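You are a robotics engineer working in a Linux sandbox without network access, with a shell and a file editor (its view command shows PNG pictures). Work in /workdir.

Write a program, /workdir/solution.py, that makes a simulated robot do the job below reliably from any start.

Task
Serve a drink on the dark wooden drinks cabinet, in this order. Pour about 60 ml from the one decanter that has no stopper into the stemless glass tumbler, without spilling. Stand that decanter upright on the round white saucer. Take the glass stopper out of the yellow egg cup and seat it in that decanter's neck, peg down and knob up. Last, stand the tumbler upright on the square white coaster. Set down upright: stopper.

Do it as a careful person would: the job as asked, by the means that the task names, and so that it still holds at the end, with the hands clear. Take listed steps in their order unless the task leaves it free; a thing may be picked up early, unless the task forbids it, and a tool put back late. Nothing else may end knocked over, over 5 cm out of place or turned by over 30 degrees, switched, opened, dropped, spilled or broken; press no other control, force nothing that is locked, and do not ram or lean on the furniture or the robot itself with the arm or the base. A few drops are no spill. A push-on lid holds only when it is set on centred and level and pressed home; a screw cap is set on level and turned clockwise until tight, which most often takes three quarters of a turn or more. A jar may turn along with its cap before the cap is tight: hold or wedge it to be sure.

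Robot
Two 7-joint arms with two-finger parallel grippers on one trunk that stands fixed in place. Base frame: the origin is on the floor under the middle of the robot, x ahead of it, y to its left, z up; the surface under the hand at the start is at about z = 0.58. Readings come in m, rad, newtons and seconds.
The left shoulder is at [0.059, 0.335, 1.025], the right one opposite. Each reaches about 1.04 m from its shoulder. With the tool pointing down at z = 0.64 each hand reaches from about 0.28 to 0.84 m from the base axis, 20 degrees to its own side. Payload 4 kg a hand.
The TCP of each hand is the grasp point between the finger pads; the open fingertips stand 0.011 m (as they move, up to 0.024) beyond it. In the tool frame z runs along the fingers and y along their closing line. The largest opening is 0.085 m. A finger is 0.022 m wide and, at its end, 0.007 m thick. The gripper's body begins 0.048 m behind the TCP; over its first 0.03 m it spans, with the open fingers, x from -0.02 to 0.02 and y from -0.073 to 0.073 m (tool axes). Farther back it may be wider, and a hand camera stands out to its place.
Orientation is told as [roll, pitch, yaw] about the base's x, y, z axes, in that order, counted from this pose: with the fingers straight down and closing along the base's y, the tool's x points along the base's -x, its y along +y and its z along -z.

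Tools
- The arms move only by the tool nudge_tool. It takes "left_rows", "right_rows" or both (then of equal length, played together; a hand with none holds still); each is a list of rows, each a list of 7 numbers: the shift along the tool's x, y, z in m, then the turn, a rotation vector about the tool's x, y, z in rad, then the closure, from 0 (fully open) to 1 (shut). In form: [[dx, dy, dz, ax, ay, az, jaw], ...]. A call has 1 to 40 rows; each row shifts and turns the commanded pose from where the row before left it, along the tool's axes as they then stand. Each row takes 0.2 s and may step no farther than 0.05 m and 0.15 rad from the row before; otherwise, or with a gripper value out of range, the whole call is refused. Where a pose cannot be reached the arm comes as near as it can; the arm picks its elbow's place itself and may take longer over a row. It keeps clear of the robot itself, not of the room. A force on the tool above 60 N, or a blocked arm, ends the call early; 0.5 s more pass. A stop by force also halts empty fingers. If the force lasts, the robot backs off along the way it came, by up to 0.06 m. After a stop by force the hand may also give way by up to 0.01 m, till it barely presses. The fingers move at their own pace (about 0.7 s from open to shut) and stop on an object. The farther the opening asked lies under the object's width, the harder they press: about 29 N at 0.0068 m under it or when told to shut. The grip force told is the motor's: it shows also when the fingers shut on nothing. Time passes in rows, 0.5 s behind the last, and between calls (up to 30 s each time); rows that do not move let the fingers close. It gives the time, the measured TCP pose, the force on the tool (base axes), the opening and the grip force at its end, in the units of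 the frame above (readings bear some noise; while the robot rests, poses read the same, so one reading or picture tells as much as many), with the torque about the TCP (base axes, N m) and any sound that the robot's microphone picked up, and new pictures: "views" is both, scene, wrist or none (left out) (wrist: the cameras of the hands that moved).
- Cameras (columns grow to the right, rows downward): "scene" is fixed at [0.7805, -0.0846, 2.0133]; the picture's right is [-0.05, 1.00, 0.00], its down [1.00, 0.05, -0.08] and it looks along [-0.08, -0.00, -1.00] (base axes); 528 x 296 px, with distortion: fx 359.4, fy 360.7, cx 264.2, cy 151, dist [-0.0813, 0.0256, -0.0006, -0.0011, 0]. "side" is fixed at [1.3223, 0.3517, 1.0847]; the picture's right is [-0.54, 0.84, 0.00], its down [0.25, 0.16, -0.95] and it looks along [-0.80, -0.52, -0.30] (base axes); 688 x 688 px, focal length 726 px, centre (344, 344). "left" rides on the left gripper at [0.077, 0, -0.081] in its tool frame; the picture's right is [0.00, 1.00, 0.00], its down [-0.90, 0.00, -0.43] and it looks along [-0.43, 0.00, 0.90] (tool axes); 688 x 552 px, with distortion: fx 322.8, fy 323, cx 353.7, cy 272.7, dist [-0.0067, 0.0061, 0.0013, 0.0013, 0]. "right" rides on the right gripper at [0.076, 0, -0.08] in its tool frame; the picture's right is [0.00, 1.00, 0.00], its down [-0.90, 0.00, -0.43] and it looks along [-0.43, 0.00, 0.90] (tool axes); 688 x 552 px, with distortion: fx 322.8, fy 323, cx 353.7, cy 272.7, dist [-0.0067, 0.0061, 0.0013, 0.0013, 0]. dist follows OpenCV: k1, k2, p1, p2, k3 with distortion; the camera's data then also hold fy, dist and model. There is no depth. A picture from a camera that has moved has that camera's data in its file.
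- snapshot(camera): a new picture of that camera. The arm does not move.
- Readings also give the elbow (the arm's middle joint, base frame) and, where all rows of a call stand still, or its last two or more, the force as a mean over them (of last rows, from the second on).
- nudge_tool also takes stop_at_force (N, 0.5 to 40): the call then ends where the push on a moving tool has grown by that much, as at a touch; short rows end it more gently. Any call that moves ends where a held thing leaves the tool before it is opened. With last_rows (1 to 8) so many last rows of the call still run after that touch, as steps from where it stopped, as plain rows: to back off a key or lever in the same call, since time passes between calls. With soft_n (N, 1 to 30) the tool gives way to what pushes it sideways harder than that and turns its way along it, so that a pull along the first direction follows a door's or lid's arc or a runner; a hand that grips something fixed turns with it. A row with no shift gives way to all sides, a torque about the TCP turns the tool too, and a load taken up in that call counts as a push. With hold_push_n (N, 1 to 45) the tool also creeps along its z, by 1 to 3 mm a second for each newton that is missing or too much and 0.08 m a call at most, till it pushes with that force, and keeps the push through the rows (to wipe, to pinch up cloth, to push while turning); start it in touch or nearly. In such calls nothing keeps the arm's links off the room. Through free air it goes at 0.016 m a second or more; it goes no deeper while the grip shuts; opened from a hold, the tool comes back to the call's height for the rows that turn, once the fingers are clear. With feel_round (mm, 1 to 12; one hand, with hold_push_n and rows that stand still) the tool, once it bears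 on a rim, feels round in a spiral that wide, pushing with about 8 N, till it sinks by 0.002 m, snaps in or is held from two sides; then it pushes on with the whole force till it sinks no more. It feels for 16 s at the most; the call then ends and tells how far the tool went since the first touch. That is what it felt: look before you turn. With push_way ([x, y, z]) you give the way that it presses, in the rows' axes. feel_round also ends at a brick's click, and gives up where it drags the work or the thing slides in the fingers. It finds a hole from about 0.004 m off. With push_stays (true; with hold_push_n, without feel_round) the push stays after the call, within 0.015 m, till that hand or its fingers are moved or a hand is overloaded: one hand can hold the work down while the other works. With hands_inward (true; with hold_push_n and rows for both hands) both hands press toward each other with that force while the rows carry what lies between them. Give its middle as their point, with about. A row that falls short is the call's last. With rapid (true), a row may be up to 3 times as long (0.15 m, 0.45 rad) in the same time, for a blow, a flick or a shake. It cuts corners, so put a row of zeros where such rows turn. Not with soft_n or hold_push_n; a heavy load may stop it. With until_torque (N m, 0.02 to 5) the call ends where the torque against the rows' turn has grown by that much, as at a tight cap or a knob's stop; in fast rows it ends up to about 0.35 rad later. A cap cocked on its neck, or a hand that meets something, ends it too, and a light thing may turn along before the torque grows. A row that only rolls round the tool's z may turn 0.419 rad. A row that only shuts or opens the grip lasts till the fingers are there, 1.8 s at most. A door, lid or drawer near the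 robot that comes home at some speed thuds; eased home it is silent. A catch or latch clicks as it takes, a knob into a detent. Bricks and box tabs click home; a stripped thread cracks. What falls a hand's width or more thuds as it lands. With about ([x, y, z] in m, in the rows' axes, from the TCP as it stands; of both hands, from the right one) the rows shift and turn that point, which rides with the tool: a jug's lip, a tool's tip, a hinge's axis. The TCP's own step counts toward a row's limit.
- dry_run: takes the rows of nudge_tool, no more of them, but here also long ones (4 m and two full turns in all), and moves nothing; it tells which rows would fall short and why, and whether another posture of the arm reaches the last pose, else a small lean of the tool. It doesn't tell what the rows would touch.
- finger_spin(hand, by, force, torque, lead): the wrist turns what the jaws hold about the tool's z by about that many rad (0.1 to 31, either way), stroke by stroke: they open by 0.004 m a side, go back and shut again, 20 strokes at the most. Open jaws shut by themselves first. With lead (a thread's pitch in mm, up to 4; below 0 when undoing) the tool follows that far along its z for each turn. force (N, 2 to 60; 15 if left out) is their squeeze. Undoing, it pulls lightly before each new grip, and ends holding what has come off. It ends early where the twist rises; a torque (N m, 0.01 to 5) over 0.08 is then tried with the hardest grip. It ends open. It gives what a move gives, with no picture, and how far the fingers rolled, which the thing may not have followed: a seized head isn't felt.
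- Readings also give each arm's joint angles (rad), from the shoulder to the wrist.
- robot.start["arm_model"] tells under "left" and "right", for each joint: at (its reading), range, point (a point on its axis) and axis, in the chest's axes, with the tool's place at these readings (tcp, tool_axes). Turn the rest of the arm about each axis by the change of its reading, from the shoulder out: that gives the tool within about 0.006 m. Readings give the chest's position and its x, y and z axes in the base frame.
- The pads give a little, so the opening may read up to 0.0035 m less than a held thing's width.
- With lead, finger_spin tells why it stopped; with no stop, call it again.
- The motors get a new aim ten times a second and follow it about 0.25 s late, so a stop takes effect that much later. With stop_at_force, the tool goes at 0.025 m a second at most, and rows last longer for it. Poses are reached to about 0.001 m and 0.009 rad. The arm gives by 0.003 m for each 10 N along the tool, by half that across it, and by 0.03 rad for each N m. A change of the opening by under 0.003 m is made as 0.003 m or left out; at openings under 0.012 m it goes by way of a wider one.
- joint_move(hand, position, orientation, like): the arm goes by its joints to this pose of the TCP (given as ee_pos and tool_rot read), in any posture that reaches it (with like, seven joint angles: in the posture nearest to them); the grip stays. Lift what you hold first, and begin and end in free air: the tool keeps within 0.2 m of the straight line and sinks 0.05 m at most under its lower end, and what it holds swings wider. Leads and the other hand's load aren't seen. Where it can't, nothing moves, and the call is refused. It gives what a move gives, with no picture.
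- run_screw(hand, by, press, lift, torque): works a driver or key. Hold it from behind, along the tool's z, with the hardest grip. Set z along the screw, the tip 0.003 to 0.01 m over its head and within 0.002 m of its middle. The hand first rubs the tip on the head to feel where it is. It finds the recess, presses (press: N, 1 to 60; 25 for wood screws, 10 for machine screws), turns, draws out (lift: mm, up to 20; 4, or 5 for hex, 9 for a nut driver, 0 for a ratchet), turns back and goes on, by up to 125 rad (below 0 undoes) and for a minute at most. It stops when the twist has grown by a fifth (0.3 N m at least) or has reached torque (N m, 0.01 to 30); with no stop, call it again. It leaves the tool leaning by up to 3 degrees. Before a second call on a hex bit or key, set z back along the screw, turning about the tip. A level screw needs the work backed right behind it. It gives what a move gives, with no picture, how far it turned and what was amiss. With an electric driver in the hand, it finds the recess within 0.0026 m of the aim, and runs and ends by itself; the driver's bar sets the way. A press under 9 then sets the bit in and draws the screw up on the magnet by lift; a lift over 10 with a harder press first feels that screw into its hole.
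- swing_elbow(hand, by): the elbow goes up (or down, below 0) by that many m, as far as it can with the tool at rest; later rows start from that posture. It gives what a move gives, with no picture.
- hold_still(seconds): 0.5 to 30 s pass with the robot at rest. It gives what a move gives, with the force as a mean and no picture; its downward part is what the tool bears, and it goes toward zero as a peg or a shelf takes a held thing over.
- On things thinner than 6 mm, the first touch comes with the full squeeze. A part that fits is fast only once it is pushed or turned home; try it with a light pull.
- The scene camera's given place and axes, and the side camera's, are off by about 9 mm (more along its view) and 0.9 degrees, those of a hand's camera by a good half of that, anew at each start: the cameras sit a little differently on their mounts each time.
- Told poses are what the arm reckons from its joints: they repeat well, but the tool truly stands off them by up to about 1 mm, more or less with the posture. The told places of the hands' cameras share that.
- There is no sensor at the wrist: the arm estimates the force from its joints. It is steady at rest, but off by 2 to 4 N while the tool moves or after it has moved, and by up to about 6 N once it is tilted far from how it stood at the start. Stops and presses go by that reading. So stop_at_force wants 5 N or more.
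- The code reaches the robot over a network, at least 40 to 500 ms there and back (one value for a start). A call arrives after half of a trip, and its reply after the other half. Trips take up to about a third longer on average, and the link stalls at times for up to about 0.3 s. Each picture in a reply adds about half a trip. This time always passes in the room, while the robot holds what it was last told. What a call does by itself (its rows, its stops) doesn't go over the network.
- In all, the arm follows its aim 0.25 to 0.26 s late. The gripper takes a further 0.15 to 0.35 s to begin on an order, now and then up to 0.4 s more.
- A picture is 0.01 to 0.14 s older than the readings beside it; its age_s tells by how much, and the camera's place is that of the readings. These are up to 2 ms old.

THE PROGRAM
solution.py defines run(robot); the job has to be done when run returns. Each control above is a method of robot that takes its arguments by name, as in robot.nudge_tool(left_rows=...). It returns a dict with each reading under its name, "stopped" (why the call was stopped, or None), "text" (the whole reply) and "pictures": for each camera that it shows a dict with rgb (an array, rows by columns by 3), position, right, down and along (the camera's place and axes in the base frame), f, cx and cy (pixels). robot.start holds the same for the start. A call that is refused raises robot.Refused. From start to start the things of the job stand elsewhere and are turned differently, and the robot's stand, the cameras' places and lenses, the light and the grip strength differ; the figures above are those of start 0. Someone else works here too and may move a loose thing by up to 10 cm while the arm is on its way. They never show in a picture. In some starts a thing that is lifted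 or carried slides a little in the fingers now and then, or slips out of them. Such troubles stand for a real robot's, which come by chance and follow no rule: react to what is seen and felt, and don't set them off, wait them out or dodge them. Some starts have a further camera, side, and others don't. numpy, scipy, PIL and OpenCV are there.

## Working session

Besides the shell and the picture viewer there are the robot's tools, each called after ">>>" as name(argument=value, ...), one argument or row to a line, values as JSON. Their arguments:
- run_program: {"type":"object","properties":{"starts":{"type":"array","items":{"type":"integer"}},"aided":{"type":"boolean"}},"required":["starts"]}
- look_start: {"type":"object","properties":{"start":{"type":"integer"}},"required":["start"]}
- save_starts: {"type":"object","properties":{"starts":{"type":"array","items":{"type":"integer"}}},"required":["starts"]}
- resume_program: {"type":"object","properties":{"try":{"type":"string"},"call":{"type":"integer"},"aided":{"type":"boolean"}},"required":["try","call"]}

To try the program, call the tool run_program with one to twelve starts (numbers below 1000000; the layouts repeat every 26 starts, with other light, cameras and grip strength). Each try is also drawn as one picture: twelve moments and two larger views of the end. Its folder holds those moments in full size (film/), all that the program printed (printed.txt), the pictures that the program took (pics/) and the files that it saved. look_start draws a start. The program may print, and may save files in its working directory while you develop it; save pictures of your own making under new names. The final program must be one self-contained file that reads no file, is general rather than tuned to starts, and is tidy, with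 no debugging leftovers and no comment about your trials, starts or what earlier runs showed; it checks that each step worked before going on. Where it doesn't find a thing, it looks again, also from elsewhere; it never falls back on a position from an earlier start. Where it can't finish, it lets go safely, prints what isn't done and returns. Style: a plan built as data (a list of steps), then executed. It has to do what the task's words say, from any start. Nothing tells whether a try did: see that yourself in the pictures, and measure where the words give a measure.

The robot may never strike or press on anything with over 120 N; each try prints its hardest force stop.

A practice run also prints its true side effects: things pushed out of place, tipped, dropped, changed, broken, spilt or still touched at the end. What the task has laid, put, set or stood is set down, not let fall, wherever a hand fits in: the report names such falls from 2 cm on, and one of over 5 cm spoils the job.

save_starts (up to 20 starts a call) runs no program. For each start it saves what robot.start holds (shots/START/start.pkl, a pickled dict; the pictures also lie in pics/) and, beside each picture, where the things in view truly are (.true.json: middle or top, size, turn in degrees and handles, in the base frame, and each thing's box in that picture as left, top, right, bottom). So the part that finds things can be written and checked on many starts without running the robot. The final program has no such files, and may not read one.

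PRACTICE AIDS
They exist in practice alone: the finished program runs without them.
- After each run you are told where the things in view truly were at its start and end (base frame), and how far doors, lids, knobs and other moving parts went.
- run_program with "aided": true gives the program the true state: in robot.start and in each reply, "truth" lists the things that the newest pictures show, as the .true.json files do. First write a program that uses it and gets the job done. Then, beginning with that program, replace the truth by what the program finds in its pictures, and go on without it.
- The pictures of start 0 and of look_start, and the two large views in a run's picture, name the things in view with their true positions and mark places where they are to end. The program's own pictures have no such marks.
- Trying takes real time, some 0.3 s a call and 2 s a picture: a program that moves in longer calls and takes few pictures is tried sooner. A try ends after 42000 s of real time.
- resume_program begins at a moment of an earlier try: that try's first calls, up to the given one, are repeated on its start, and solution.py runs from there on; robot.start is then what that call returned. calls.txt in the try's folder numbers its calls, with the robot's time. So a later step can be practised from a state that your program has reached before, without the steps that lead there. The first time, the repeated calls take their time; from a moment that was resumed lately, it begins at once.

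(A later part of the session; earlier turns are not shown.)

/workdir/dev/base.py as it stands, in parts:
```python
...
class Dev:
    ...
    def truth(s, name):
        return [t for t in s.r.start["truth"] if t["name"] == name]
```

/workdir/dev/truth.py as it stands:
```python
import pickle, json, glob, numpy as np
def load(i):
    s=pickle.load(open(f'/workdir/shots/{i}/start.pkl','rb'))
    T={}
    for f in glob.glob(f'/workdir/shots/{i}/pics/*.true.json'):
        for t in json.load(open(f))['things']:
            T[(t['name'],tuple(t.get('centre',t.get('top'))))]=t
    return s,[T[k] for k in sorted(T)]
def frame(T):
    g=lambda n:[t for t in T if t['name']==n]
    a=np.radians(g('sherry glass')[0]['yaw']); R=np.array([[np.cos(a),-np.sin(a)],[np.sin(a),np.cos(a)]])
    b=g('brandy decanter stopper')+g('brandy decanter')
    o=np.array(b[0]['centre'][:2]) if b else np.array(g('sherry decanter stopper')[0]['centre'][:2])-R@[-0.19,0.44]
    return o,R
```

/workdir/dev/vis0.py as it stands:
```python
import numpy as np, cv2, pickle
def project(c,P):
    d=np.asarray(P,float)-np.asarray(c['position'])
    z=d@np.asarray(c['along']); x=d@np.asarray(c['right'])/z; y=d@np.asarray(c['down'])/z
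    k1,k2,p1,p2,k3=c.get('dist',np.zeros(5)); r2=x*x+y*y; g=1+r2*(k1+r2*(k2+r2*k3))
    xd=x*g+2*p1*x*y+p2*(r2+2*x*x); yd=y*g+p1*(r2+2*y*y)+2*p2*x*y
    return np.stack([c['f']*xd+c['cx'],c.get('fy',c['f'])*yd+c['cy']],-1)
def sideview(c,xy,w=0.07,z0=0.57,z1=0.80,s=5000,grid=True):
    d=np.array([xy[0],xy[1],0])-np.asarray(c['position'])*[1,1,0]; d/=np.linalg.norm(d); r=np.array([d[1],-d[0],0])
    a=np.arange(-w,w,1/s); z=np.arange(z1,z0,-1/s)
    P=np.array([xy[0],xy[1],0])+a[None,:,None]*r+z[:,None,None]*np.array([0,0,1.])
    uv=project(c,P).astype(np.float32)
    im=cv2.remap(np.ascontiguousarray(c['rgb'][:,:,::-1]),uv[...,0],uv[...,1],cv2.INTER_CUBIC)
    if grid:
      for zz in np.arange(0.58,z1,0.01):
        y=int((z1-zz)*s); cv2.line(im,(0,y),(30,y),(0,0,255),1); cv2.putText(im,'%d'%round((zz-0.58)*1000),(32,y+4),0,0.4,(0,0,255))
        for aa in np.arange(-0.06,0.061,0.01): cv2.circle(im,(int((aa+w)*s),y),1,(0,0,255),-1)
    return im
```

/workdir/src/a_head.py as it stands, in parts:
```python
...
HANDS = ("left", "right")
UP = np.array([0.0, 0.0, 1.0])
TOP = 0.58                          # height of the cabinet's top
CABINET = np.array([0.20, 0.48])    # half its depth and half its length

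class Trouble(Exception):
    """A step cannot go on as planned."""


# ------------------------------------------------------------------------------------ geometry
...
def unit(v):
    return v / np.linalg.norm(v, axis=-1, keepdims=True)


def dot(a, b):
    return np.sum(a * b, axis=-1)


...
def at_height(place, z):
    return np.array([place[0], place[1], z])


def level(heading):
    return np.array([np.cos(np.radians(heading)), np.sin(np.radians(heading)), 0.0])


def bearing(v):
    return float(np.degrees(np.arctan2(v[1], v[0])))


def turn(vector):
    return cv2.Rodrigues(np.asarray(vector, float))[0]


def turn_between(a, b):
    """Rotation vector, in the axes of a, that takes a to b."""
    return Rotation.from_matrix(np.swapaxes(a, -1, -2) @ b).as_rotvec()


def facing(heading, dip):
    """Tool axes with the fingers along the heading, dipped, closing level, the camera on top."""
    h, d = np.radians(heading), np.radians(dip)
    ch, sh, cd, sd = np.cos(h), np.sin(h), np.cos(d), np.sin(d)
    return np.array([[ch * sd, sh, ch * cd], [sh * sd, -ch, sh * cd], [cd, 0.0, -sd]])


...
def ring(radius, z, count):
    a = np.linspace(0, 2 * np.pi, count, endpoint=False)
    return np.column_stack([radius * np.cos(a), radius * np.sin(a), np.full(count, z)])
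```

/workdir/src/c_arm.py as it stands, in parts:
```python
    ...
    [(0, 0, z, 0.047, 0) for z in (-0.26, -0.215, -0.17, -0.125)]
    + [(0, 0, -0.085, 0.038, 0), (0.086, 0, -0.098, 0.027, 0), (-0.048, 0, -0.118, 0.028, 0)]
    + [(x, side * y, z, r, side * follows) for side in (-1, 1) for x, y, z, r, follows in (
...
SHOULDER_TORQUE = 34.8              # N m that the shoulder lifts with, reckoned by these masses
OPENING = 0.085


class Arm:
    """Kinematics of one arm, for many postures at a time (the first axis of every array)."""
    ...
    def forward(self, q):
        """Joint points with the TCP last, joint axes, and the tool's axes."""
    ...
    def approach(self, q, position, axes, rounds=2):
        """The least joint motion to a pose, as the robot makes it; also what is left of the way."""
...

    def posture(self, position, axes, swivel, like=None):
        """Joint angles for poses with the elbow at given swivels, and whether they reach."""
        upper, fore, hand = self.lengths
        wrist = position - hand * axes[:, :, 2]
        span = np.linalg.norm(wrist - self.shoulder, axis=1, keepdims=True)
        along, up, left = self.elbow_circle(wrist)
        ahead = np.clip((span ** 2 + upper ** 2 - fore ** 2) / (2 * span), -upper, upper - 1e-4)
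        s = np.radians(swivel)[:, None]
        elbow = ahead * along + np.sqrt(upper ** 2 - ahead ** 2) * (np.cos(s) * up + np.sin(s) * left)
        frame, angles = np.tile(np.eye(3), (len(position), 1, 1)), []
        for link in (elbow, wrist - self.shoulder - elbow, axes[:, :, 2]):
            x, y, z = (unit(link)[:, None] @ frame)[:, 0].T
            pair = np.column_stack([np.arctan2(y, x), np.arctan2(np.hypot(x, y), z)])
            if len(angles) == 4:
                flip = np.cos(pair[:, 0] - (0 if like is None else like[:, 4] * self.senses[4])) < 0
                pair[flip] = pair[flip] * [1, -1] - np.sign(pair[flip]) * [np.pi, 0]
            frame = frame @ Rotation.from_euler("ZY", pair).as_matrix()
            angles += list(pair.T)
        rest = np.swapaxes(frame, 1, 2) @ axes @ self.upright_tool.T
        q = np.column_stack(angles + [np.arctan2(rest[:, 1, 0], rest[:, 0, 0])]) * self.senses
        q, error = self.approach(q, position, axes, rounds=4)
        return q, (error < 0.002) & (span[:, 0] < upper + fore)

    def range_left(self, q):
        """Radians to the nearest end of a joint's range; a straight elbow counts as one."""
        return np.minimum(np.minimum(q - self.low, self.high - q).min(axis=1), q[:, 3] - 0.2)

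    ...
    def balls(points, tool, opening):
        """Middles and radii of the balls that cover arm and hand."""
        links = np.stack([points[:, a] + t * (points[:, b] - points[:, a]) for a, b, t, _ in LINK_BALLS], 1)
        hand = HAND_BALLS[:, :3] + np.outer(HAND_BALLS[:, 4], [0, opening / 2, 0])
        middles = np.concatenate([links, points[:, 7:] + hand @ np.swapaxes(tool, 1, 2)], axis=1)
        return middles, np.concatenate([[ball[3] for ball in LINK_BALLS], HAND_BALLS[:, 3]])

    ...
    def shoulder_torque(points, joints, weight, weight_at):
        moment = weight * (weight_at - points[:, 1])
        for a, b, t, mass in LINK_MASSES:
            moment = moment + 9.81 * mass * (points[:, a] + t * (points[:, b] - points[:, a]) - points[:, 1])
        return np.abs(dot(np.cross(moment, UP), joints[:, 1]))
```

```bash
cd /workdir && cat > /tmp/m.py <<'E'
import sys; sys.path.insert(0,'dev')
from truth import *
s,T=load(0)
for h in ('left','right'):
    print(s['arm_model'][h]['range'], s['arm_model'][h]['at'])
print(s['chest axes'])
print({k:(v.shape if hasattr(v,'shape') else v) for k,v in s['pictures']['left'].items()})
import collections
print(collections.Counter((t['name'],tuple(t['size'])) for i in range(26) for t in load(i)[1]))
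print([ (i,np.round(load(i)[0]['chest position'],4).tolist(), np.round(load(i)[0]['chest axes'][0],4).tolist()) for i in range(0,26,5)])
for i in range(0,26,3):
    s,_=load(i); print(s['left_ee_pos'],s['left_tool_rot'],s['right_ee_pos'],s['right_tool_rot'],s['left_joint angles'],s['right_joint angles'])
E
python3 /tmp/m.py; cat runs/007_start0/calls.txt | head -20 | cut -c1-200
```

```text
[[-3.05433, 3.05433], [-2.19911, 2.19911], [-3.05433, 3.05433], [0.03491, 2.53073], [-3.05433, 3.05433], [-2.04204, 2.04204], [-3.05433, 3.05433]] [-0.11903, 0.5332, -0.74822, 1.36991, 0.35954, 1.37532, 2.51484]
[[-3.05433, 3.05433], [-2.19911, 2.19911], [-3.05433, 3.05433], [0.03491, 2.53073], [-3.05433, 3.05433], [-2.04204, 2.04204], [-3.05433, 3.05433]] [-0.57107, 0.83584, -1.18054, 1.38701, 0.76917, 1.41581, 2.54486]
[[1.0, 0.0004, 0.0], [-0.0004, 1.0, 0.0], [0.0, 0.0, 1.0]]
{'position': (3,), 'right': (3,), 'down': (3,), 'along': (3,), 'f': 322.8, 'cx': 353.7, 'cy': 272.7, 'fy': 323.0, 'dist': (5,), 'model': 'radial', 'age_s': 0.022, 'rgb': (552, 688, 3)}
Counter({('sherry glass', (0.052, 0.051, 0.11)): 46, ('marble coaster', (0.09, 0.09, 0.008)): 26, ('saucer', (0.064, 0.064)): 26, ('sherry decanter', (0.104, 0.101, 0.201)): 26, ('sherry decanter stopper', (0.048, 0.048, 0.069)): 26, ('tumbler', (0.08, 0.078, 0.092)): 26, ('brandy decanter stopper', (0.048, 0.048, 0.069)): 24, ('port decanter stopper', (0.048, 0.048, 0.069)): 22, ('brandy decanter', (0.104, 0.101, 0.211)): 19, ('port decanter', (0.104, 0.101, 0.181)): 13, ('blue-rimmed saucer', (0.132, 0.132, 0.017)): 9, ('egg cup', (0.05, 0.05, 0.062)): 5})
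[(0, [-0.0001, -0.0001, 1.0248], [1.0, 0.0004, 0.0]), (5, [-0.0, 0.0001, 1.0247], [1.0, 0.0004, 0.0]), (10, [-0.0001, -0.0, 1.0249], [1.0, 0.0004, 0.0]), (15, [0.0001, 0.0001, 1.025], [1.0, 0.0004, 0.0]), (20, [0.0001, -0.0001, 1.0249], [1.0, 0.0, 0.0]), (25, [0.0001, -0.0, 1.0246], [1.0, 0.0, 0.0])]
[0.5139, 0.1754, 1.0215] [-0.002, 0.0, 0.0] [0.569, -0.3251, 0.9577] [-0.002, -0.001, 0.002] [-0.119, 0.532, -0.749, 1.37, 0.36, 1.375, 2.515] [-0.571, 0.836, -1.18, 1.388, 0.77, 1.415, 2.545]
[0.5006, 0.2123, 1.0152] [0.0, 0.0, 0.004] [0.5077, -0.1944, 0.9639] [0.0, 0.0, 0.0] [-0.25, 0.496, -0.806, 1.468, 0.361, 1.332, 2.557] [-0.222, 0.588, -0.838, 1.534, 0.454, 1.223, 2.452]
[0.5153, 0.1732, 0.9905] [0.0, 0.0, 0.0] [0.5034, -0.3736, 0.9627] [0.0, -0.002, 0.0] [-0.129, 0.571, -0.77, 1.431, 0.401, 1.3, 2.473] [0.6, 0.576, 1.108, 1.658, -0.539, 1.248, -2.519]
[0.5335, 0.106, 1.0092] [0.002, 0.0, 0.0] [0.5212, -0.3492, 1.0249] [0.0, -0.002, 0.0] [0.168, 0.593, -0.501, 1.23, 0.278, 1.384, 2.496] [0.648, 0.559, 1.157, 1.473, -0.511, 1.438, -2.623]
[0.356, 0.5087, 1.0628] [0.0, 0.0, 0.0] [0.3759, 0.0175, 1.0176] [0.0, 0.0, 0.0] [-0.026, 0.093, 0.579, 1.721, -0.052, 1.344, -2.525] [0.805, 0.408, -0.038, 1.433, 0.016, 1.3, 2.297]
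[0.5224, 0.1509, 1.0287] [-0.002, 0.002, 0.0] [0.489, -0.2369, 1.0208] [0.0, 0.0, 0.0] [-0.026, 0.555, -0.693, 1.292, 0.346, 1.415, 2.498] [-0.375, 0.478, -0.906, 1.511, 0.382, 1.339, 2.576]
[0.524, 0.5693, 1.005] [0.0, 0.0, 0.0] [0.3762, 0.0051, 1.0364] [0.0, 0.0, 0.0] [-0.117, 0.585, 0.649, 1.278, -0.347, 1.389, -2.395] [0.812, 0.375, 0.0, 1.421, 0.0, 1.346, 2.33]
[0.521, 0.1545, 0.9991] [-0.002, -0.002, 0.002] [0.4952, -0.2247, 1.0285] [0.0, 0.0, 0.0] [0.002, 0.548, -0.607, 1.374, 0.312, 1.314, 2.524] [-0.312, 0.48, -0.86, 1.464, 0.367, 1.365, 2.574]
[0.5251, 0.1381, 0.974] [0.0, 0.0, 0.0] [0.5543, -0.2931, 0.9706] [0.0, 0.0, 0.0] [0.035, 0.595, -0.611, 1.386, 0.344, 1.267, 2.475] [-0.515, 0.766, -1.133, 1.414, 0.691, 1.393, 2.517]
1 5.2 s nudge_tool
2 11.2 s nudge_tool
3 14.7 s nudge_tool
4 19.5 s joint_move
5 21.2 s nudge_tool
6 23.0 s nudge_tool
7 29.9 s nudge_tool
8 31.8 s nudge_tool
9 33.8 s swing_elbow
10 36.9 s nudge_tool
11 42.5 s nudge_tool
12 52.1 s joint_move
13 52.2 s snapshot
14 52.3 s snapshot
15 54.3 s nudge_tool
16 54.4 s snapshot
17 58.0 s hold_still
18 58.1 s snapshot
19 59.1 s nudge_tool
20 59.2 s snapshot
```

```bash
cd /workdir && cat > src/b_things.py <<'E'


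# ------------------------------------------------------------------------------------ the things

# profile: (height, radius) from the foot up. bulk: (radius, top) of cylinders that enclose it.
Shape = namedtuple("Shape", "name profile bulk")
# How a thing is taken: the height of the grasp over its foot, how far the TCP stays short of its
# axis, the dips of the fingers, their opening before and on it, and the weight to reckon with.
Grasp = namedtuple("Grasp", "height short dips opening width weight")


def decanter_shape(height):
    profile = ((0, 0.051), (0.085, 0.051), (0.105, 0.044), (0.125, 0.033), (0.151, 0.0155),
               (height - 0.011, 0.0155), (height, 0.0215))
    return Shape("decanter", profile, ((0.053, 0.10), (0.04, 0.135), (0.022, height)))


DECANTER = decanter_shape(0.201)
TUMBLER = Shape("tumbler", ((0, 0.035), (0.092, 0.0395)), ((0.04, 0.092),))
STOPPER = Shape("stopper", ((0, 0.011), (0.025, 0.011), (0.025, 0.024), (0.03, 0.024), (0.051, 0.018),
                            (0.069, 0.005)), ((0.024, 0.032), (0.018, 0.069)))
EGG_CUP = Shape("egg cup", ((0, 0.02), (0.062, 0.025)), ((0.025, 0.062),))
SAUCER = Shape("saucer", ((0, 0.035), (0.017, 0.066)), ((0.066, 0.017),))
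COASTER = Shape("coaster", ((0, 0.045), (0.008, 0.045)), ((0.06, 0.008),))
GLASS = Shape("stemmed glass", ((0, 0.022), (0.11, 0.026)), ((0.027, 0.11),))
STOPPERED = Shape("stoppered decanter", DECANTER.profile, ((0.053, 0.10), (0.04, 0.14), (0.025, 0.255)))

GRASPS = {"decanter": Grasp(0.171, 0.0, (5, 12, 20), 0.075, 0.032, 12.6),
          "stopper": Grasp(0.051, 0.006, (30, 50, 70, 88), 0.065, 0.036, 1.0),
          "tumbler": Grasp(0.069, 0.003, (12, 25, 40), OPENING, 0.077, 3.0)}
# How high the foot of one thing stands over the foot of the thing that bears it.
SEATS = {"saucer": 0.005, "coaster": 0.008, "egg cup": 0.037, "decanter": 0.176}


@dataclass(eq=False)
class Thing:
    shape: Shape
    foot: np.ndarray

    @property
    def name(self):
        return self.shape.name

    @property
    def height(self):
        return self.shape.profile[-1][0]


class Room:
    """What does not move, as blocks in the cabinet's frame: u toward the wall, v to the left."""

    def __init__(self, middle, heading):
        self.middle, self.heading = at_height(middle, 0.0), heading
        self.axes = np.array([level(heading), level(heading + 90), UP])
        self.blocks = [self.block(*b) for b in (
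            ((0, 0), 0, CABINET, 0.0, TOP),                     # the cabinet
            ((0.708, 0), 0, (0.5, 3.0), 0.0, 3.0),              # the wall
            ((0.665, 0), 0, (0.5, 3.0), 0.98, 3.0),             # the picture on it
            ((-0.883, 0.711), 26.6, (0.45, 0.45), 0.0, 0.90))]  # the armchair
        self.blocks.append((np.array([0.035, 0, 0.38]), np.eye(3), np.array([0.14, 0.485, 0.38])))  # the robot's beam
        self.posts = [(-0.05, 0.0, 0.06, 2.0), (0.059, 0.335, 0.06, 1.0), (0.059, -0.335, 0.06, 1.0)]

    def block(self, middle, heading, half, bottom, top):
        heading += self.heading
        return (self.place(*middle, (top + bottom) / 2), np.array([level(heading), level(heading + 90), UP]),
                np.array([*half, (top - bottom) / 2]))

    def place(self, u, v, z=TOP):
        return self.middle + np.array([u, v, z]) @ self.axes

    def inside(self, places):
        """How far places lie inside the edges of the cabinet's top."""
        return (CABINET - np.abs((places - self.middle) @ self.axes[:2].T)).min(axis=-1)

    def spots(self, step, margin):
        us, vs = (np.linspace(margin - h, h - margin, round(2 * (h - margin) / step) + 1) for h in CABINET)
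        return np.array([self.place(u, v) for u in us for v in vs])

    def distance(self, points, things, cabinet=True):
        """Distance from points to the nearest piece of the room or of these things."""
        points = points.astype(np.float32)
        x, y, z = np.moveaxis(points, -1, 0).copy()
        nearest = np.full(x.shape, np.inf, np.float32)
        for middle, axes, half in self.blocks[0 if cabinet else 1:]:
            sides = [np.abs(float(a) * x + float(b) * y + float(c) * z - float(middle @ (a, b, c))) - float(h)
                     for (a, b, c), h in zip(axes, half)]
            nearest = np.minimum(nearest, outside(*sides))
        for cx, cy, radius, top in self.posts + [(*t.foot[:2], r, t.foot[2] + h) for t in things for r, h in t.shape.bulk]:
            across = np.sqrt((x - float(cx)) ** 2 + (y - float(cy)) ** 2)
            nearest = np.minimum(nearest, outside(across - radius, z - float(top)))
        return nearest


def outside(*sides):
    """Signed distance to a body, from the signed distances to its faces."""
    deepest = sides[0]
    for side in sides[1:]:
        deepest = np.maximum(deepest, side)
    return np.sqrt(sum(np.maximum(side, 0) ** 2 for side in sides)) + np.minimum(deepest, 0)
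E
python3 - <<'E'
import re
s=open('/workdir/src/c_arm.py').read()
s=s.replace("(-0.048, 0, -0.118, 0.028, 0)","(-0.046, 0, -0.103, 0.026, 0)")
s=s.replace("OPENING = 0.085\n","")
s=s.replace("def posture(self, position, axes, swivel, like=None):","def posture(self, position, axes, swivel, flipped):")
s=s.replace("""                flip = np.cos(pair[:, 0] - (0 if like is None else like[:, 4] * self.senses[4])) < 0
""","""                flip = (np.cos(pair[:, 0]) < 0) != flipped
""")
s=s.replace('"""Joint angles for poses with the elbow at given swivels, and whether they reach."""','"""Joint angles for poses, swivels and either turn of the wrist, and whether they reach."""')
open('/workdir/src/c_arm.py','w').write(s)
s=open('/workdir/src/a_head.py').read()
s=s.replace("\n\n\nclass Trouble","\nOPENING = 0.085                     # of a gripper\n\n\nclass Trouble")
open('/workdir/src/a_head.py','w').write(s)
E
cat > /tmp/onset.py <<'E'
import numpy as np
prof=np.array([(0.006,0.047),(0.085,0.047),(0.105,0.040),(0.125,0.029),(0.151,0.012),(0.190,0.012),(0.201,0.018)])
g=np.mgrid[-0.05:0.05:0.001,-0.05:0.05:0.001,0.006:0.201:0.001].reshape(3,-1).T
r=np.interp(g[:,2],*prof.T); g=g[np.hypot(g[:,0],g[:,1])<r]
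print('total',len(g)/1000)
for t in range(50,104,3):
    a=np.radians(t); h=lambda x,z: z*np.cos(a)-x*np.sin(a)
    sill=max(h(0.012,0.151),h(0.012,0.19),h(0.018,0.201))
    v=(h(g[:,0],g[:,2])<sill).sum()/1000
    print(t,round(v),'fill mm',round(v/(np.pi*4.7**2)*10))
E
python3 /tmp/onset.py
```

```text
total 805.241
50 793 fill mm 114
53 792 fill mm 114
56 791 fill mm 114
59 789 fill mm 114
62 779 fill mm 112
65 761 fill mm 110
68 734 fill mm 106
71 695 fill mm 100
74 638 fill mm 92
77 571 fill mm 82
80 498 fill mm 72
83 424 fill mm 61
86 350 fill mm 50
89 277 fill mm 40
92 223 fill mm 32
95 178 fill mm 26
98 136 fill mm 20
101 97 fill mm 14
```

```bash
cd /workdir && cat > /tmp/pourgeo.py <<'E'
import numpy as np
exec(open('src/a_head.py').read())
# fine hand model
pts=[]
for z in np.arange(-0.08,0.0221,0.002):
    y=np.interp(z,[-0.08,-0.06,-0.04,-0.034,-0.015,0.0,0.022],[0.068,0.068,0.052,0.045,0.032,0.028,0.024])
    w=np.interp(z,[-0.05,-0.035,-0.015],[0.02,0.02,0.011])
    for x in np.linspace(-w,w,7):
        for s in(-1,1): pts.append((x,s*y,z))
pts=np.array(pts)
prof=np.array([(0,0.051),(0.085,0.052),(0.105,0.044),(0.125,0.033),(0.151,0.0155),(0.19,0.0155),(0.201,0.0215)])
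dec=np.vstack([ring(np.interp(z,*prof.T),z-0.171,24) for z in np.arange(0,0.2011,0.003)])
def gap(P):
    r=np.hypot(P[:,0],P[:,1]); return np.hypot(np.maximum(r-0.0395,0),np.maximum(P[:,2],0)).min() if True else 0
def rimgap(P):
    r=np.hypot(P[:,0],P[:,1]); return np.hypot(r-0.039,np.maximum(P[:,2],0)).min()
for dip in (5,12,20):
  for b,c in ((0.012,0.008),(0.008,0.008),(0.008,0.012),(0.004,0.01)):
    out=[]
    for t in (50,60,70,75,80,85,90,100,112):
        for h in np.arange(0.005,0.12,0.001):
            T=turn(np.array([-1,0,0.])*np.radians(t)); R=T@facing(0,dip)
            lip=T@np.array([0,0.0215,0.03]); tcp=np.array([-c,-b,h])-lip
            g=rimgap(pts@R.T+tcp)
            S=turn(np.array([-1,0,0.])*np.radians(t-9))
            g=min(g,rimgap(dec@T.T+tcp),rimgap(dec@S.T+tcp))
            if g>0.006: break
        out.append(round(h*1000))
    print(dip,b,c,out)
E
python3 /tmp/pourgeo.py
```

```text
5 0.012 0.008 [40, 34, 31, 31, 30, 28, 27, 22, 16]
5 0.008 0.008 [43, 36, 32, 32, 31, 30, 28, 25, 19]
5 0.008 0.012 [40, 33, 29, 28, 27, 26, 25, 21, 15]
5 0.004 0.01 [45, 37, 32, 30, 30, 29, 28, 25, 20]
12 0.012 0.008 [39, 34, 34, 35, 34, 34, 33, 29, 23]
12 0.008 0.008 [42, 36, 35, 35, 35, 35, 34, 31, 27]
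12 0.008 0.012 [39, 33, 30, 30, 30, 30, 29, 26, 21]
12 0.004 0.01 [45, 36, 33, 33, 33, 33, 33, 30, 26]
20 0.012 0.008 [38, 36, 36, 37, 38, 38, 38, 37, 33]
20 0.008 0.008 [40, 36, 36, 37, 38, 39, 39, 38, 35]
20 0.008 0.012 [38, 33, 33, 34, 35, 35, 35, 34, 30]
20 0.004 0.01 [45, 36, 35, 35, 36, 37, 37, 37, 34]
```

```bash
cd /workdir && cat > src/d_plan.py <<'E'


# ------------------------------------------------------------------------------------ planning

Leg = namedtuple("Leg", "name position axes q")
LIP_RADIUS = 0.0215
SAG = 0.15                          # share of its tilt by which a decanter may hang back in the grip
# The lip's height over the tumbler's rim at each tilt of the hand.
POUR_PATH = ((0, 0.245), (30, 0.235), (55, 0.165), (75, 0.058), (86, 0.036), (114, 0.036))
CARRY_HEIGHTS = (0.035, 0.13)


def yawed(axes, degrees):
    return Rotation.from_euler("z", np.radians(degrees)[:, None]).as_matrix() @ axes


def apply(axes, vectors):
    return (axes @ vectors[..., None])[..., 0]


def righted(axes, up):
    """The nearest tool axes at which what is held, with this axis in the tool frame, is upright."""
    return Rotation.from_rotvec(np.cross(apply(axes, up), UP)).as_matrix() @ axes


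def pouring_pose(upright, foot, up, rim, side, tilt):
    """Tool poses that hold the lip over a tumbler's rim, rolled to one side from upright ones."""
    ahead = unit(upright[..., 2] * [1, 1, 0])
    mouth = np.cross(UP, ahead) * side
    lip = apply(upright, foot + DECANTER.profile[-1][0] * up) + LIP_RADIUS * mouth
    roll = Rotation.from_rotvec(np.cross(UP, mouth) * np.radians(tilt)).as_matrix()
    over = rim + np.interp(tilt, *np.transpose(POUR_PATH)) * UP - 0.010 * (mouth + ahead)
    return over - apply(roll, lip), roll @ upright


@dataclass
class Ways:
    """Motions of one arm that are tried side by side; the first axis of each array counts them."""
    q: np.ndarray
    position: np.ndarray
    axes: np.ndarray
    foot: np.ndarray                # of the thing in the hand, in the tool frame
    up: np.ndarray                  # its axis, in the tool frame
    cost: np.ndarray
    choice: np.ndarray              # what the last stage chose
    legs: tuple = ()

    def __len__(self):
        return len(self.cost)

    def __getitem__(self, index):
        arrays = (self.q, self.position, self.axes, self.foot, self.up, self.cost, self.choice)
        legs = tuple(Leg(leg.name, *(a[index] for a in leg[1:])) for leg in self.legs)
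        return Ways(*(a[index] for a in arrays), legs)

    def branch(self, *choices):
        """Each way once for each combination of the choices."""
        grid = np.array(list(product(*choices)), float)
        ways = self[np.repeat(np.arange(len(self)), len(grid))]
        return replace(ways, choice=np.tile(grid, (len(self), 1)))

    def best(self, count):
        """The cheapest ways, none of them much like another."""
        order = np.argsort(self.cost)
        kinds = np.column_stack([np.round(self.q / 0.2), np.round(self.up * 20)])[order]
        return self[order[np.sort(np.unique(kinds, axis=0, return_index=True)[1])[:count]]]

    def leg(self, name):
        return next(leg for leg in self.legs if leg.name == name)


class Planner:
    """Tries motions of one arm among the things and the other arm, and prices what gets through."""

    def __init__(self, arm, room, things, other_arm, held=None, opening=OPENING):
        self.arm, self.room, self.things, self.other_arm = arm, room, things, other_arm
        self.held, self.opening = held, opening

    def holding(self, thing):
        return Planner(self.arm, self.room, [t for t in self.things if t is not thing], self.other_arm,
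                       thing, GRASPS[thing.name].width)

    def load_points(self, ways, position, axes):
        """Points on the held thing, and where its weight acts."""
        up = apply(axes, ways.up)
        hanging = unit(up + SAG * (UP - up * up[:, 2:]))
        foot = position + apply(axes, ways.foot) + dot(ways.foot, ways.up)[:, None] * (hanging - up)
        across = unit(np.cross(hanging, axes[:, :, 1] + axes[:, :, 2]))
        frame = np.stack([across, np.cross(hanging, across), hanging], axis=1)
        heights, radii = np.transpose(self.held.shape.profile)
        rings = np.vstack([ring(np.interp(z, heights, radii), z, 9) for z in heights[-1] * np.array([0, 0.21, 0.42, 1])])
        return foot[:, None] + rings @ frame, foot + 0.25 * heights[-1] * hanging

    def strain(self, q, ways=None, near=()):
        """How close postures come to a collision, a joint's end and the torque limit: 1 is too close."""
        points, joints, tool = self.arm.forward(q)
        middles, radii = self.arm.balls(points, tool, self.opening)
        things = [t for t in self.things if t not in near]
        gap = (self.room.distance(middles, things) - radii).min(axis=1)
        torque = np.zeros(len(q))
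        if self.held:
            load, middle = self.load_points(ways, points[:, 7], tool)
            gap = np.minimum(gap, self.room.distance(load, things, cabinet=not near).min(axis=1))
            torque = self.arm.shoulder_torque(points, joints, GRASPS[self.held.name].weight, middle)
            middles, radii = np.concatenate([middles, load[:, ::4]], 1), np.concatenate([radii, np.full(9, 0.03)])
        others, other_radii = self.other_arm
        between = np.sum(middles ** 2, 2)[:, :, None] - 2 * middles @ others.T + np.sum(others ** 2, 1)
        gap = np.minimum(gap, (np.sqrt(np.abs(between)) - other_radii - radii[:, None]).min(axis=(1, 2)) - 0.03)
        return np.column_stack([(0.04 - gap) / 0.036, (0.5 - self.arm.range_left(q)) / 0.37,
                                (torque - SHOULDER_TORQUE + 4) / 4]).clip(0)

    def follow(self, ways, name, position, axes, near=(), borne=False):
        """The ways that get on to these poses in a straight line.

        Near are things that the hand comes close to by design; borne means that the cabinet bears the load.
        """
        if not len(ways):
            return ways
        spin, shift = turn_between(ways.axes, axes), position - ways.position
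        steps = 1 + int(max(np.linalg.norm(shift, axis=1).max() / 0.04, np.linalg.norm(spin, axis=1).max() / 0.14))
        limit = np.maximum(1, self.strain(ways.q, ways, near) * [1, 1, 0] + 0.02)
        alive, q, worst = np.arange(len(ways)), ways.q.copy(), np.zeros((len(ways), 3))
        for t in np.arange(1, steps + 1) / steps:
            some = replace(ways, legs=())[alive]
            q[alive], error = self.arm.approach(q[alive], some.position + t * shift[alive],
                                                some.axes @ Rotation.from_rotvec(t * spin[alive]).as_matrix())
            worst[alive] = np.maximum(worst[alive], self.strain(q[alive], some, near) * [1, 1, not borne])
            alive = alive[(error < 0.012) & (worst[alive] <= limit[alive]).all(axis=1)]
            if not len(alive):
                break
        cost = ways.cost + np.sum(worst ** 2, axis=1) + 0.06 * np.abs(q - ways.q).sum(axis=1)
        return replace(ways, q=q, position=position, axes=axes, cost=cost,
                       legs=ways.legs + (Leg(name, position, axes, q),))[alive]

    def postures(self, name, position, axes, swivels, **fields):
        """Ways that begin at these poses, with the elbow at any of the swivels."""
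        blank = np.zeros((len(position), 3))
        ways = Ways(**{"q": np.zeros((len(blank), 7)), "position": position, "axes": axes, "foot": blank,
                       "up": blank, "cost": blank[:, 0], "choice": blank, **fields}).branch(swivels, (0, 1))
        q, reached = self.arm.posture(ways.position, ways.axes, ways.choice[:, 0], ways.choice[:, 1] > 0)
        cost = ways.cost + 0.3 * (ways.choice[:, 0] / 90) ** 2 + 0.03 * np.abs(q[:, 4]) + 0.03 * np.abs(q[:, 6])
        ways = replace(ways, q=q, cost=cost, legs=(Leg(name, ways.position, ways.axes, q),))[reached]
        strain = self.strain(ways.q)
        return replace(ways, cost=ways.cost + np.sum(strain ** 2, axis=1))[(strain <= 1).all(axis=1)]

    def grasp(self, thing, bearer=None):
        """Legs 'before' and 'grasp'."""
        grasp, outward = GRASPS[thing.name], bearing(thing.foot - self.arm.shoulder)
        axes = np.array([facing(outward + a, dip) for a in range(-60, 61, 6) for dip in grasp.dips])
        up = axes[:, 2]
        foot = [0, 0, grasp.short] - grasp.height * up
        before = thing.foot - apply(axes, foot) - 0.10 * axes[:, :, 2]
        empty = Planner(self.arm, self.room, self.things, self.other_arm, opening=grasp.opening)
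        ways = empty.postures("before", before, axes, range(-135, 136, 15), foot=foot, up=up)
        return empty.follow(ways, "grasp", ways.position + 0.10 * ways.axes[:, :, 2], ways.axes, near=(thing, bearer))

    def lift(self, ways, bearer=None):
        """Legs 'draw' and 'lift'. A load too far out for the shoulder is first drawn nearer."""
        heavy = GRASPS[self.held.name].weight > 10 and bearer is None
        ways = ways.branch((0, 0.03, 0.06, 0.09) if heavy else (0,), (-25, 0, 25) if heavy else (0,), CARRY_HEIGHTS)
        ways = ways[(ways.choice[:, 0] > 0) | (ways.choice[:, 1] == 0)]
        inward = apply(yawed(np.eye(3), ways.choice[:, 1]), unit((self.arm.shoulder - ways.position) * [1, 1, 0]))
        ways.cost = ways.cost + 12 * ways.choice[:, 0]
        ways = self.follow(ways, "draw", ways.position + ways.choice[:, :1] * inward + 0.004 * UP, ways.axes,
                           near=(bearer,), borne=True)
        return self.follow(ways, "lift", ways.position + ways.choice[:, 2:] * UP, ways.axes, near=(bearer,))

    def turned(self, ways, places, angles):
        """Upright tool axes that look past places by these angles, seen from the shoulder."""
        axes = righted(ways.axes, ways.up)
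        outward, ahead = places - self.arm.shoulder, -axes[:, :, 1]
        now = np.degrees(np.arctan2(ahead[:, 1], ahead[:, 0])) - 90
        return yawed(axes, np.degrees(np.arctan2(outward[..., 1], outward[..., 0])) + angles - now)

    def pour(self, ways, tumbler):
        """Legs 'rise', 'over' and 'tilt'; the ways end upright over the tumbler again."""
        rim = tumbler.foot + tumbler.height * UP
        ways = ways.branch(range(-75, 76, 15), (-1, 1))
        upright = self.turned(ways, rim, ways.choice[:, 0])
        height = pouring_pose(upright, ways.foot, ways.up, rim, ways.choice[:, 1:], 0)[0][:, 2:]
        ways = self.follow(ways, "rise", ways.position * [1, 1, 0] + height * UP, ways.axes)
        for tilt, _ in POUR_PATH:
            if not len(ways):
                return ways
            upright = ways.leg("over").axes if tilt else self.turned(ways, rim, ways.choice[:, 0])
            position, axes = pouring_pose(upright, ways.foot, ways.up, rim, ways.choice[:, 1:], tilt)
            ways = self.follow(ways, "tilt" if tilt else "over", position, axes, near=(tumbler,) if tilt > 80 else ())
        over = ways.leg("over")
        return replace(ways, q=over.q, position=over.position, axes=over.axes)

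    def set_down(self, ways, feet, bearer=None, prices=0.0):
        """Legs 'carry', 'above', 'down' and 'away', to one of the places for the held thing's foot."""
        ways = ways.branch(range(len(feet)), range(-60, 61, 10 if len(feet) == 1 else 30), CARRY_HEIGHTS)
        ways.cost = ways.cost + np.broadcast_to(prices, len(feet))[ways.choice[:, 0].astype(int)] + 2 * ways.choice[:, 2]

        def goal(some, rise):
            places = feet[some.choice[:, 0].astype(int)]
            axes = self.turned(some, places, some.choice[:, 1])
            return places - apply(axes, some.foot) + rise * UP, axes

        if len(ways):
            height = np.maximum(goal(ways, ways.choice[:, 2:])[0][:, 2:], ways.position[:, 2:])
            ways = self.follow(ways, "carry", ways.position * [1, 1, 0] + height * UP, ways.axes)
        if len(ways):
            ways = self.follow(ways, "above", *goal(ways, ways.choice[:, 2:]))
        if len(ways):
            ways = self.follow(ways, "down", *goal(ways, 0.0), near=(bearer,))
        empty = Planner(self.arm, self.room, self.things, self.other_arm, opening=GRASPS[self.held.name].opening)
        return empty.follow(ways, "away", ways.position - 0.10 * ways.axes[:, :, 2], ways.axes, near=(bearer,))

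    def transit(self, start, end, chance):
        """Postures between two postures, such that the straight lines from each to the next are free."""
        limit = np.maximum(0.8, self.strain(np.array([start, end])).max(axis=0) + 0.02)
        for stops, spread, count in ((0, 0.0, 1), (1, 0.5, 300), (2, 0.7, 600), (3, 0.9, 900)):
            routes = np.linspace(start, end, stops + 2)[None].repeat(count, axis=0)
            routes[:, 1:-1] += spread * chance.uniform(0.2, 1, (count, 1, 1)) * chance.normal(size=(count, stops, 7))
            routes = routes.clip(self.arm.low, self.arm.high)
            cost = np.linalg.norm(np.diff(routes, axis=1), axis=2).sum(axis=1)
            for piece, t in product(range(stops + 1), (0.5, 0.25, 0.75, 1, *np.arange(0.025, 1, 0.05))):
                strain = self.strain(routes[:, piece] + t * (routes[:, piece + 1] - routes[:, piece]))
                free = (strain <= limit).all(axis=1)
                routes, cost = routes[free], (cost + 0.3 * strain[:, 0] ** 2)[free]
                if not len(routes):
                    break
            else:
                return routes[np.argmin(cost)]
        return None
E
cat > dev/world.py <<'E'
# truth -> Room and Things (needs the program's names in scope)
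def truth_world(T, start=None):
    names={'sherry decanter':DECANTER,'tumbler':TUMBLER,'sherry decanter stopper':STOPPER,'marble coaster':COASTER,'sherry glass':GLASS}
    things=[]
    for t in T:
        if t['name'] in names: things.append(Thing(names[t['name']],at_height(t['centre'],t['foot_top_z'][0])))
        if t['name']=='saucer': things.append(Thing(SAUCER,at_height(t['top'],TOP)))
    st=[t for t in T if t['name']=='sherry decanter stopper'][0]
    yaw=[t for t in T if t['name']=='sherry glass'][0]['yaw']
    room=Room(at_height(st['centre'],0)-(-0.11*level(yaw)+0.23*level(yaw+90)),yaw)
    things+=[Thing(EGG_CUP,at_height(st['centre'],TOP)),Thing(STOPPERED,room.place(0.08,-0.21)),Thing(STOPPERED,room.place(0.08,-0.37))]
    return room,things
E
cat > /tmp/t1.py <<'E'
import sys,time; sys.path.insert(0,'dev')
import truth
for f in ('src/a_head.py','src/b_things.py','src/c_arm.py','src/d_plan.py','dev/world.py'): exec(open(f).read())
for i in [int(a) for a in sys.argv[1:]] or range(26):
    s,T=truth.load(i); room,things=truth_world(T); g={t.name:t for t in things}
    out=[]
    for h in HANDS:
        arm=Arm(s['arm_model'][h],np.array(s['chest position']))
        other=(np.array([[-1.,0,0]]),np.array([0.01]))
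        P=Planner(arm,room,things,other); t0=time.time()
        w=P.grasp(g['decanter']); n=[len(w)]
        H=P.holding(g['decanter'])
        if len(w): w=H.lift(w.best(250)); n.append(len(w))
        if len(w): wl=w; w=H.pour(w.best(80),g['tumbler']); n.append(len(w))
        if len(w): w=H.set_down(w.best(60),np.array([g['saucer'].foot+0.005*UP]),g['saucer']); n.append(len(w))
        out.append(f"{h} {n} {w.cost.min() if len(w) else -1:.2f} {time.time()-t0:.1f}s")
    print(i,' | '.join(out),flush=True)
E
python3 /tmp/t1.py
```

```text
0 left [49, 0] -1.00 0.1s | right [534, 136, 188, 628] 3.37 1.4s
1 left [802, 862, 268, 111] 4.78 1.3s | right [829, 269, 35, 53] 5.40 1.1s
2 left [869, 4310, 255, 535] 1.26 1.5s | right [0] -1.00 0.0s
3 left [663, 249, 47, 0] -1.00 1.0s | right [445, 54, 0] -1.00 0.6s
4 left [1060, 4615, 249, 936] 1.21 1.5s | right [0] -1.00 0.0s
5 left [783, 1961, 222, 140] 2.74 1.3s | right [705, 74, 19, 97] 6.13 0.9s
6 left [223, 11, 0] -1.00 0.4s | right [661, 176, 132, 297] 3.71 1.1s
7 left [559, 226, 0] -1.00 0.6s | right [0] -1.00 0.1s
8 left [626, 267, 68, 0] -1.00 1.0s | right [768, 83, 2, 18] 9.41 0.9s
9 left [501, 337, 4, 0] -1.00 0.9s | right [454, 45, 23, 54] 6.54 0.7s
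10 left [606, 80, 32, 0] -1.00 0.8s | right [803, 213, 46, 114] 3.62 1.1s
11 left [643, 407, 0] -1.00 0.7s | right [478, 65, 67, 136] 5.15 0.9s
12 left [933, 4960, 153, 566] 1.19 1.5s | right [0] -1.00 0.0s
13 left [600, 187, 108, 0] -1.00 1.1s | right [899, 822, 86, 208] 2.76 1.2s
14 left [950, 3288, 29, 13] 5.57 1.1s | right [0] -1.00 0.0s
15 left [477, 69, 191, 0] -1.00 1.1s | right [551, 86, 164, 374] 3.92 1.2s
16 left [534, 153, 0] -1.00 0.8s | right [902, 557, 220, 182] 3.10 1.4s
17 left [480, 30, 103, 0] -1.00 0.9s | right [868, 463, 330, 592] 2.77 1.5s
18 left [989, 4870, 30, 87] 3.81 1.2s | right [0] -1.00 0.0s
19 left [686, 1743, 0] -1.00 0.9s | right [346, 22, 0] -1.00 0.5s
20 left [101, 0] -1.00 0.2s | right [653, 312, 161, 261] 3.28 1.2s
21 left [679, 271, 57, 121] 3.36 1.1s | right [468, 55, 0] -1.00 0.6s
22 left [480, 103, 128, 8] 7.45 1.2s | right [0] -1.00 0.1s
23 left [751, 556, 203, 0] -1.00 1.2s | right [445, 16, 42, 211] 5.90 0.7s
24 left [619, 143, 8, 0] -1.00 1.0s | right [623, 125, 19, 60] 4.47 1.0s
25 left [935, 4466, 131, 649] 1.58 1.3s | right [0] -1.00 0.0s
```

```bash
cd /workdir && cat > /tmp/v.py <<'E'
import pickle,sys,cv2,numpy as np
sys.path.insert(0,'dev')
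from vis0 import *
D=pickle.load(open('runs/007_start0/dump.pkl','rb'))
S=[s for s in D['shots'] if s['cam']=='left']
print([s['tag'] for s in S])
tum=np.array([0.658,-0.01,0.62])
ims=[]
for s in S:
    if s['tag'] in('before','t96b','t98','t98b','t100','t100b','t102','t102b','t104b','end'):
        u,v=project(s,tum).astype(int); im=s['rgb'][v-110:v+80,u-75:u+75,::-1]
        im=cv2.resize(im,None,fx=2,fy=2,interpolation=cv2.INTER_CUBIC); cv2.putText(im,s['tag'],(5,20),0,0.7,(0,0,255),2); ims.append(im)
cv2.imwrite('/tmp/o.png',np.vstack([np.hstack(ims[:5]),np.hstack(ims[5:10])]))
E
python3 /tmp/v.py
```

```text
['before', 't86', 't86b', 't88', 't88b', 't90', 't90b', 't92', 't92b', 't94', 't94b', 't96', 't96b', 't98', 't98b', 't100', 't100b', 't102', 't102b', 't104', 't104b', 'end']
```

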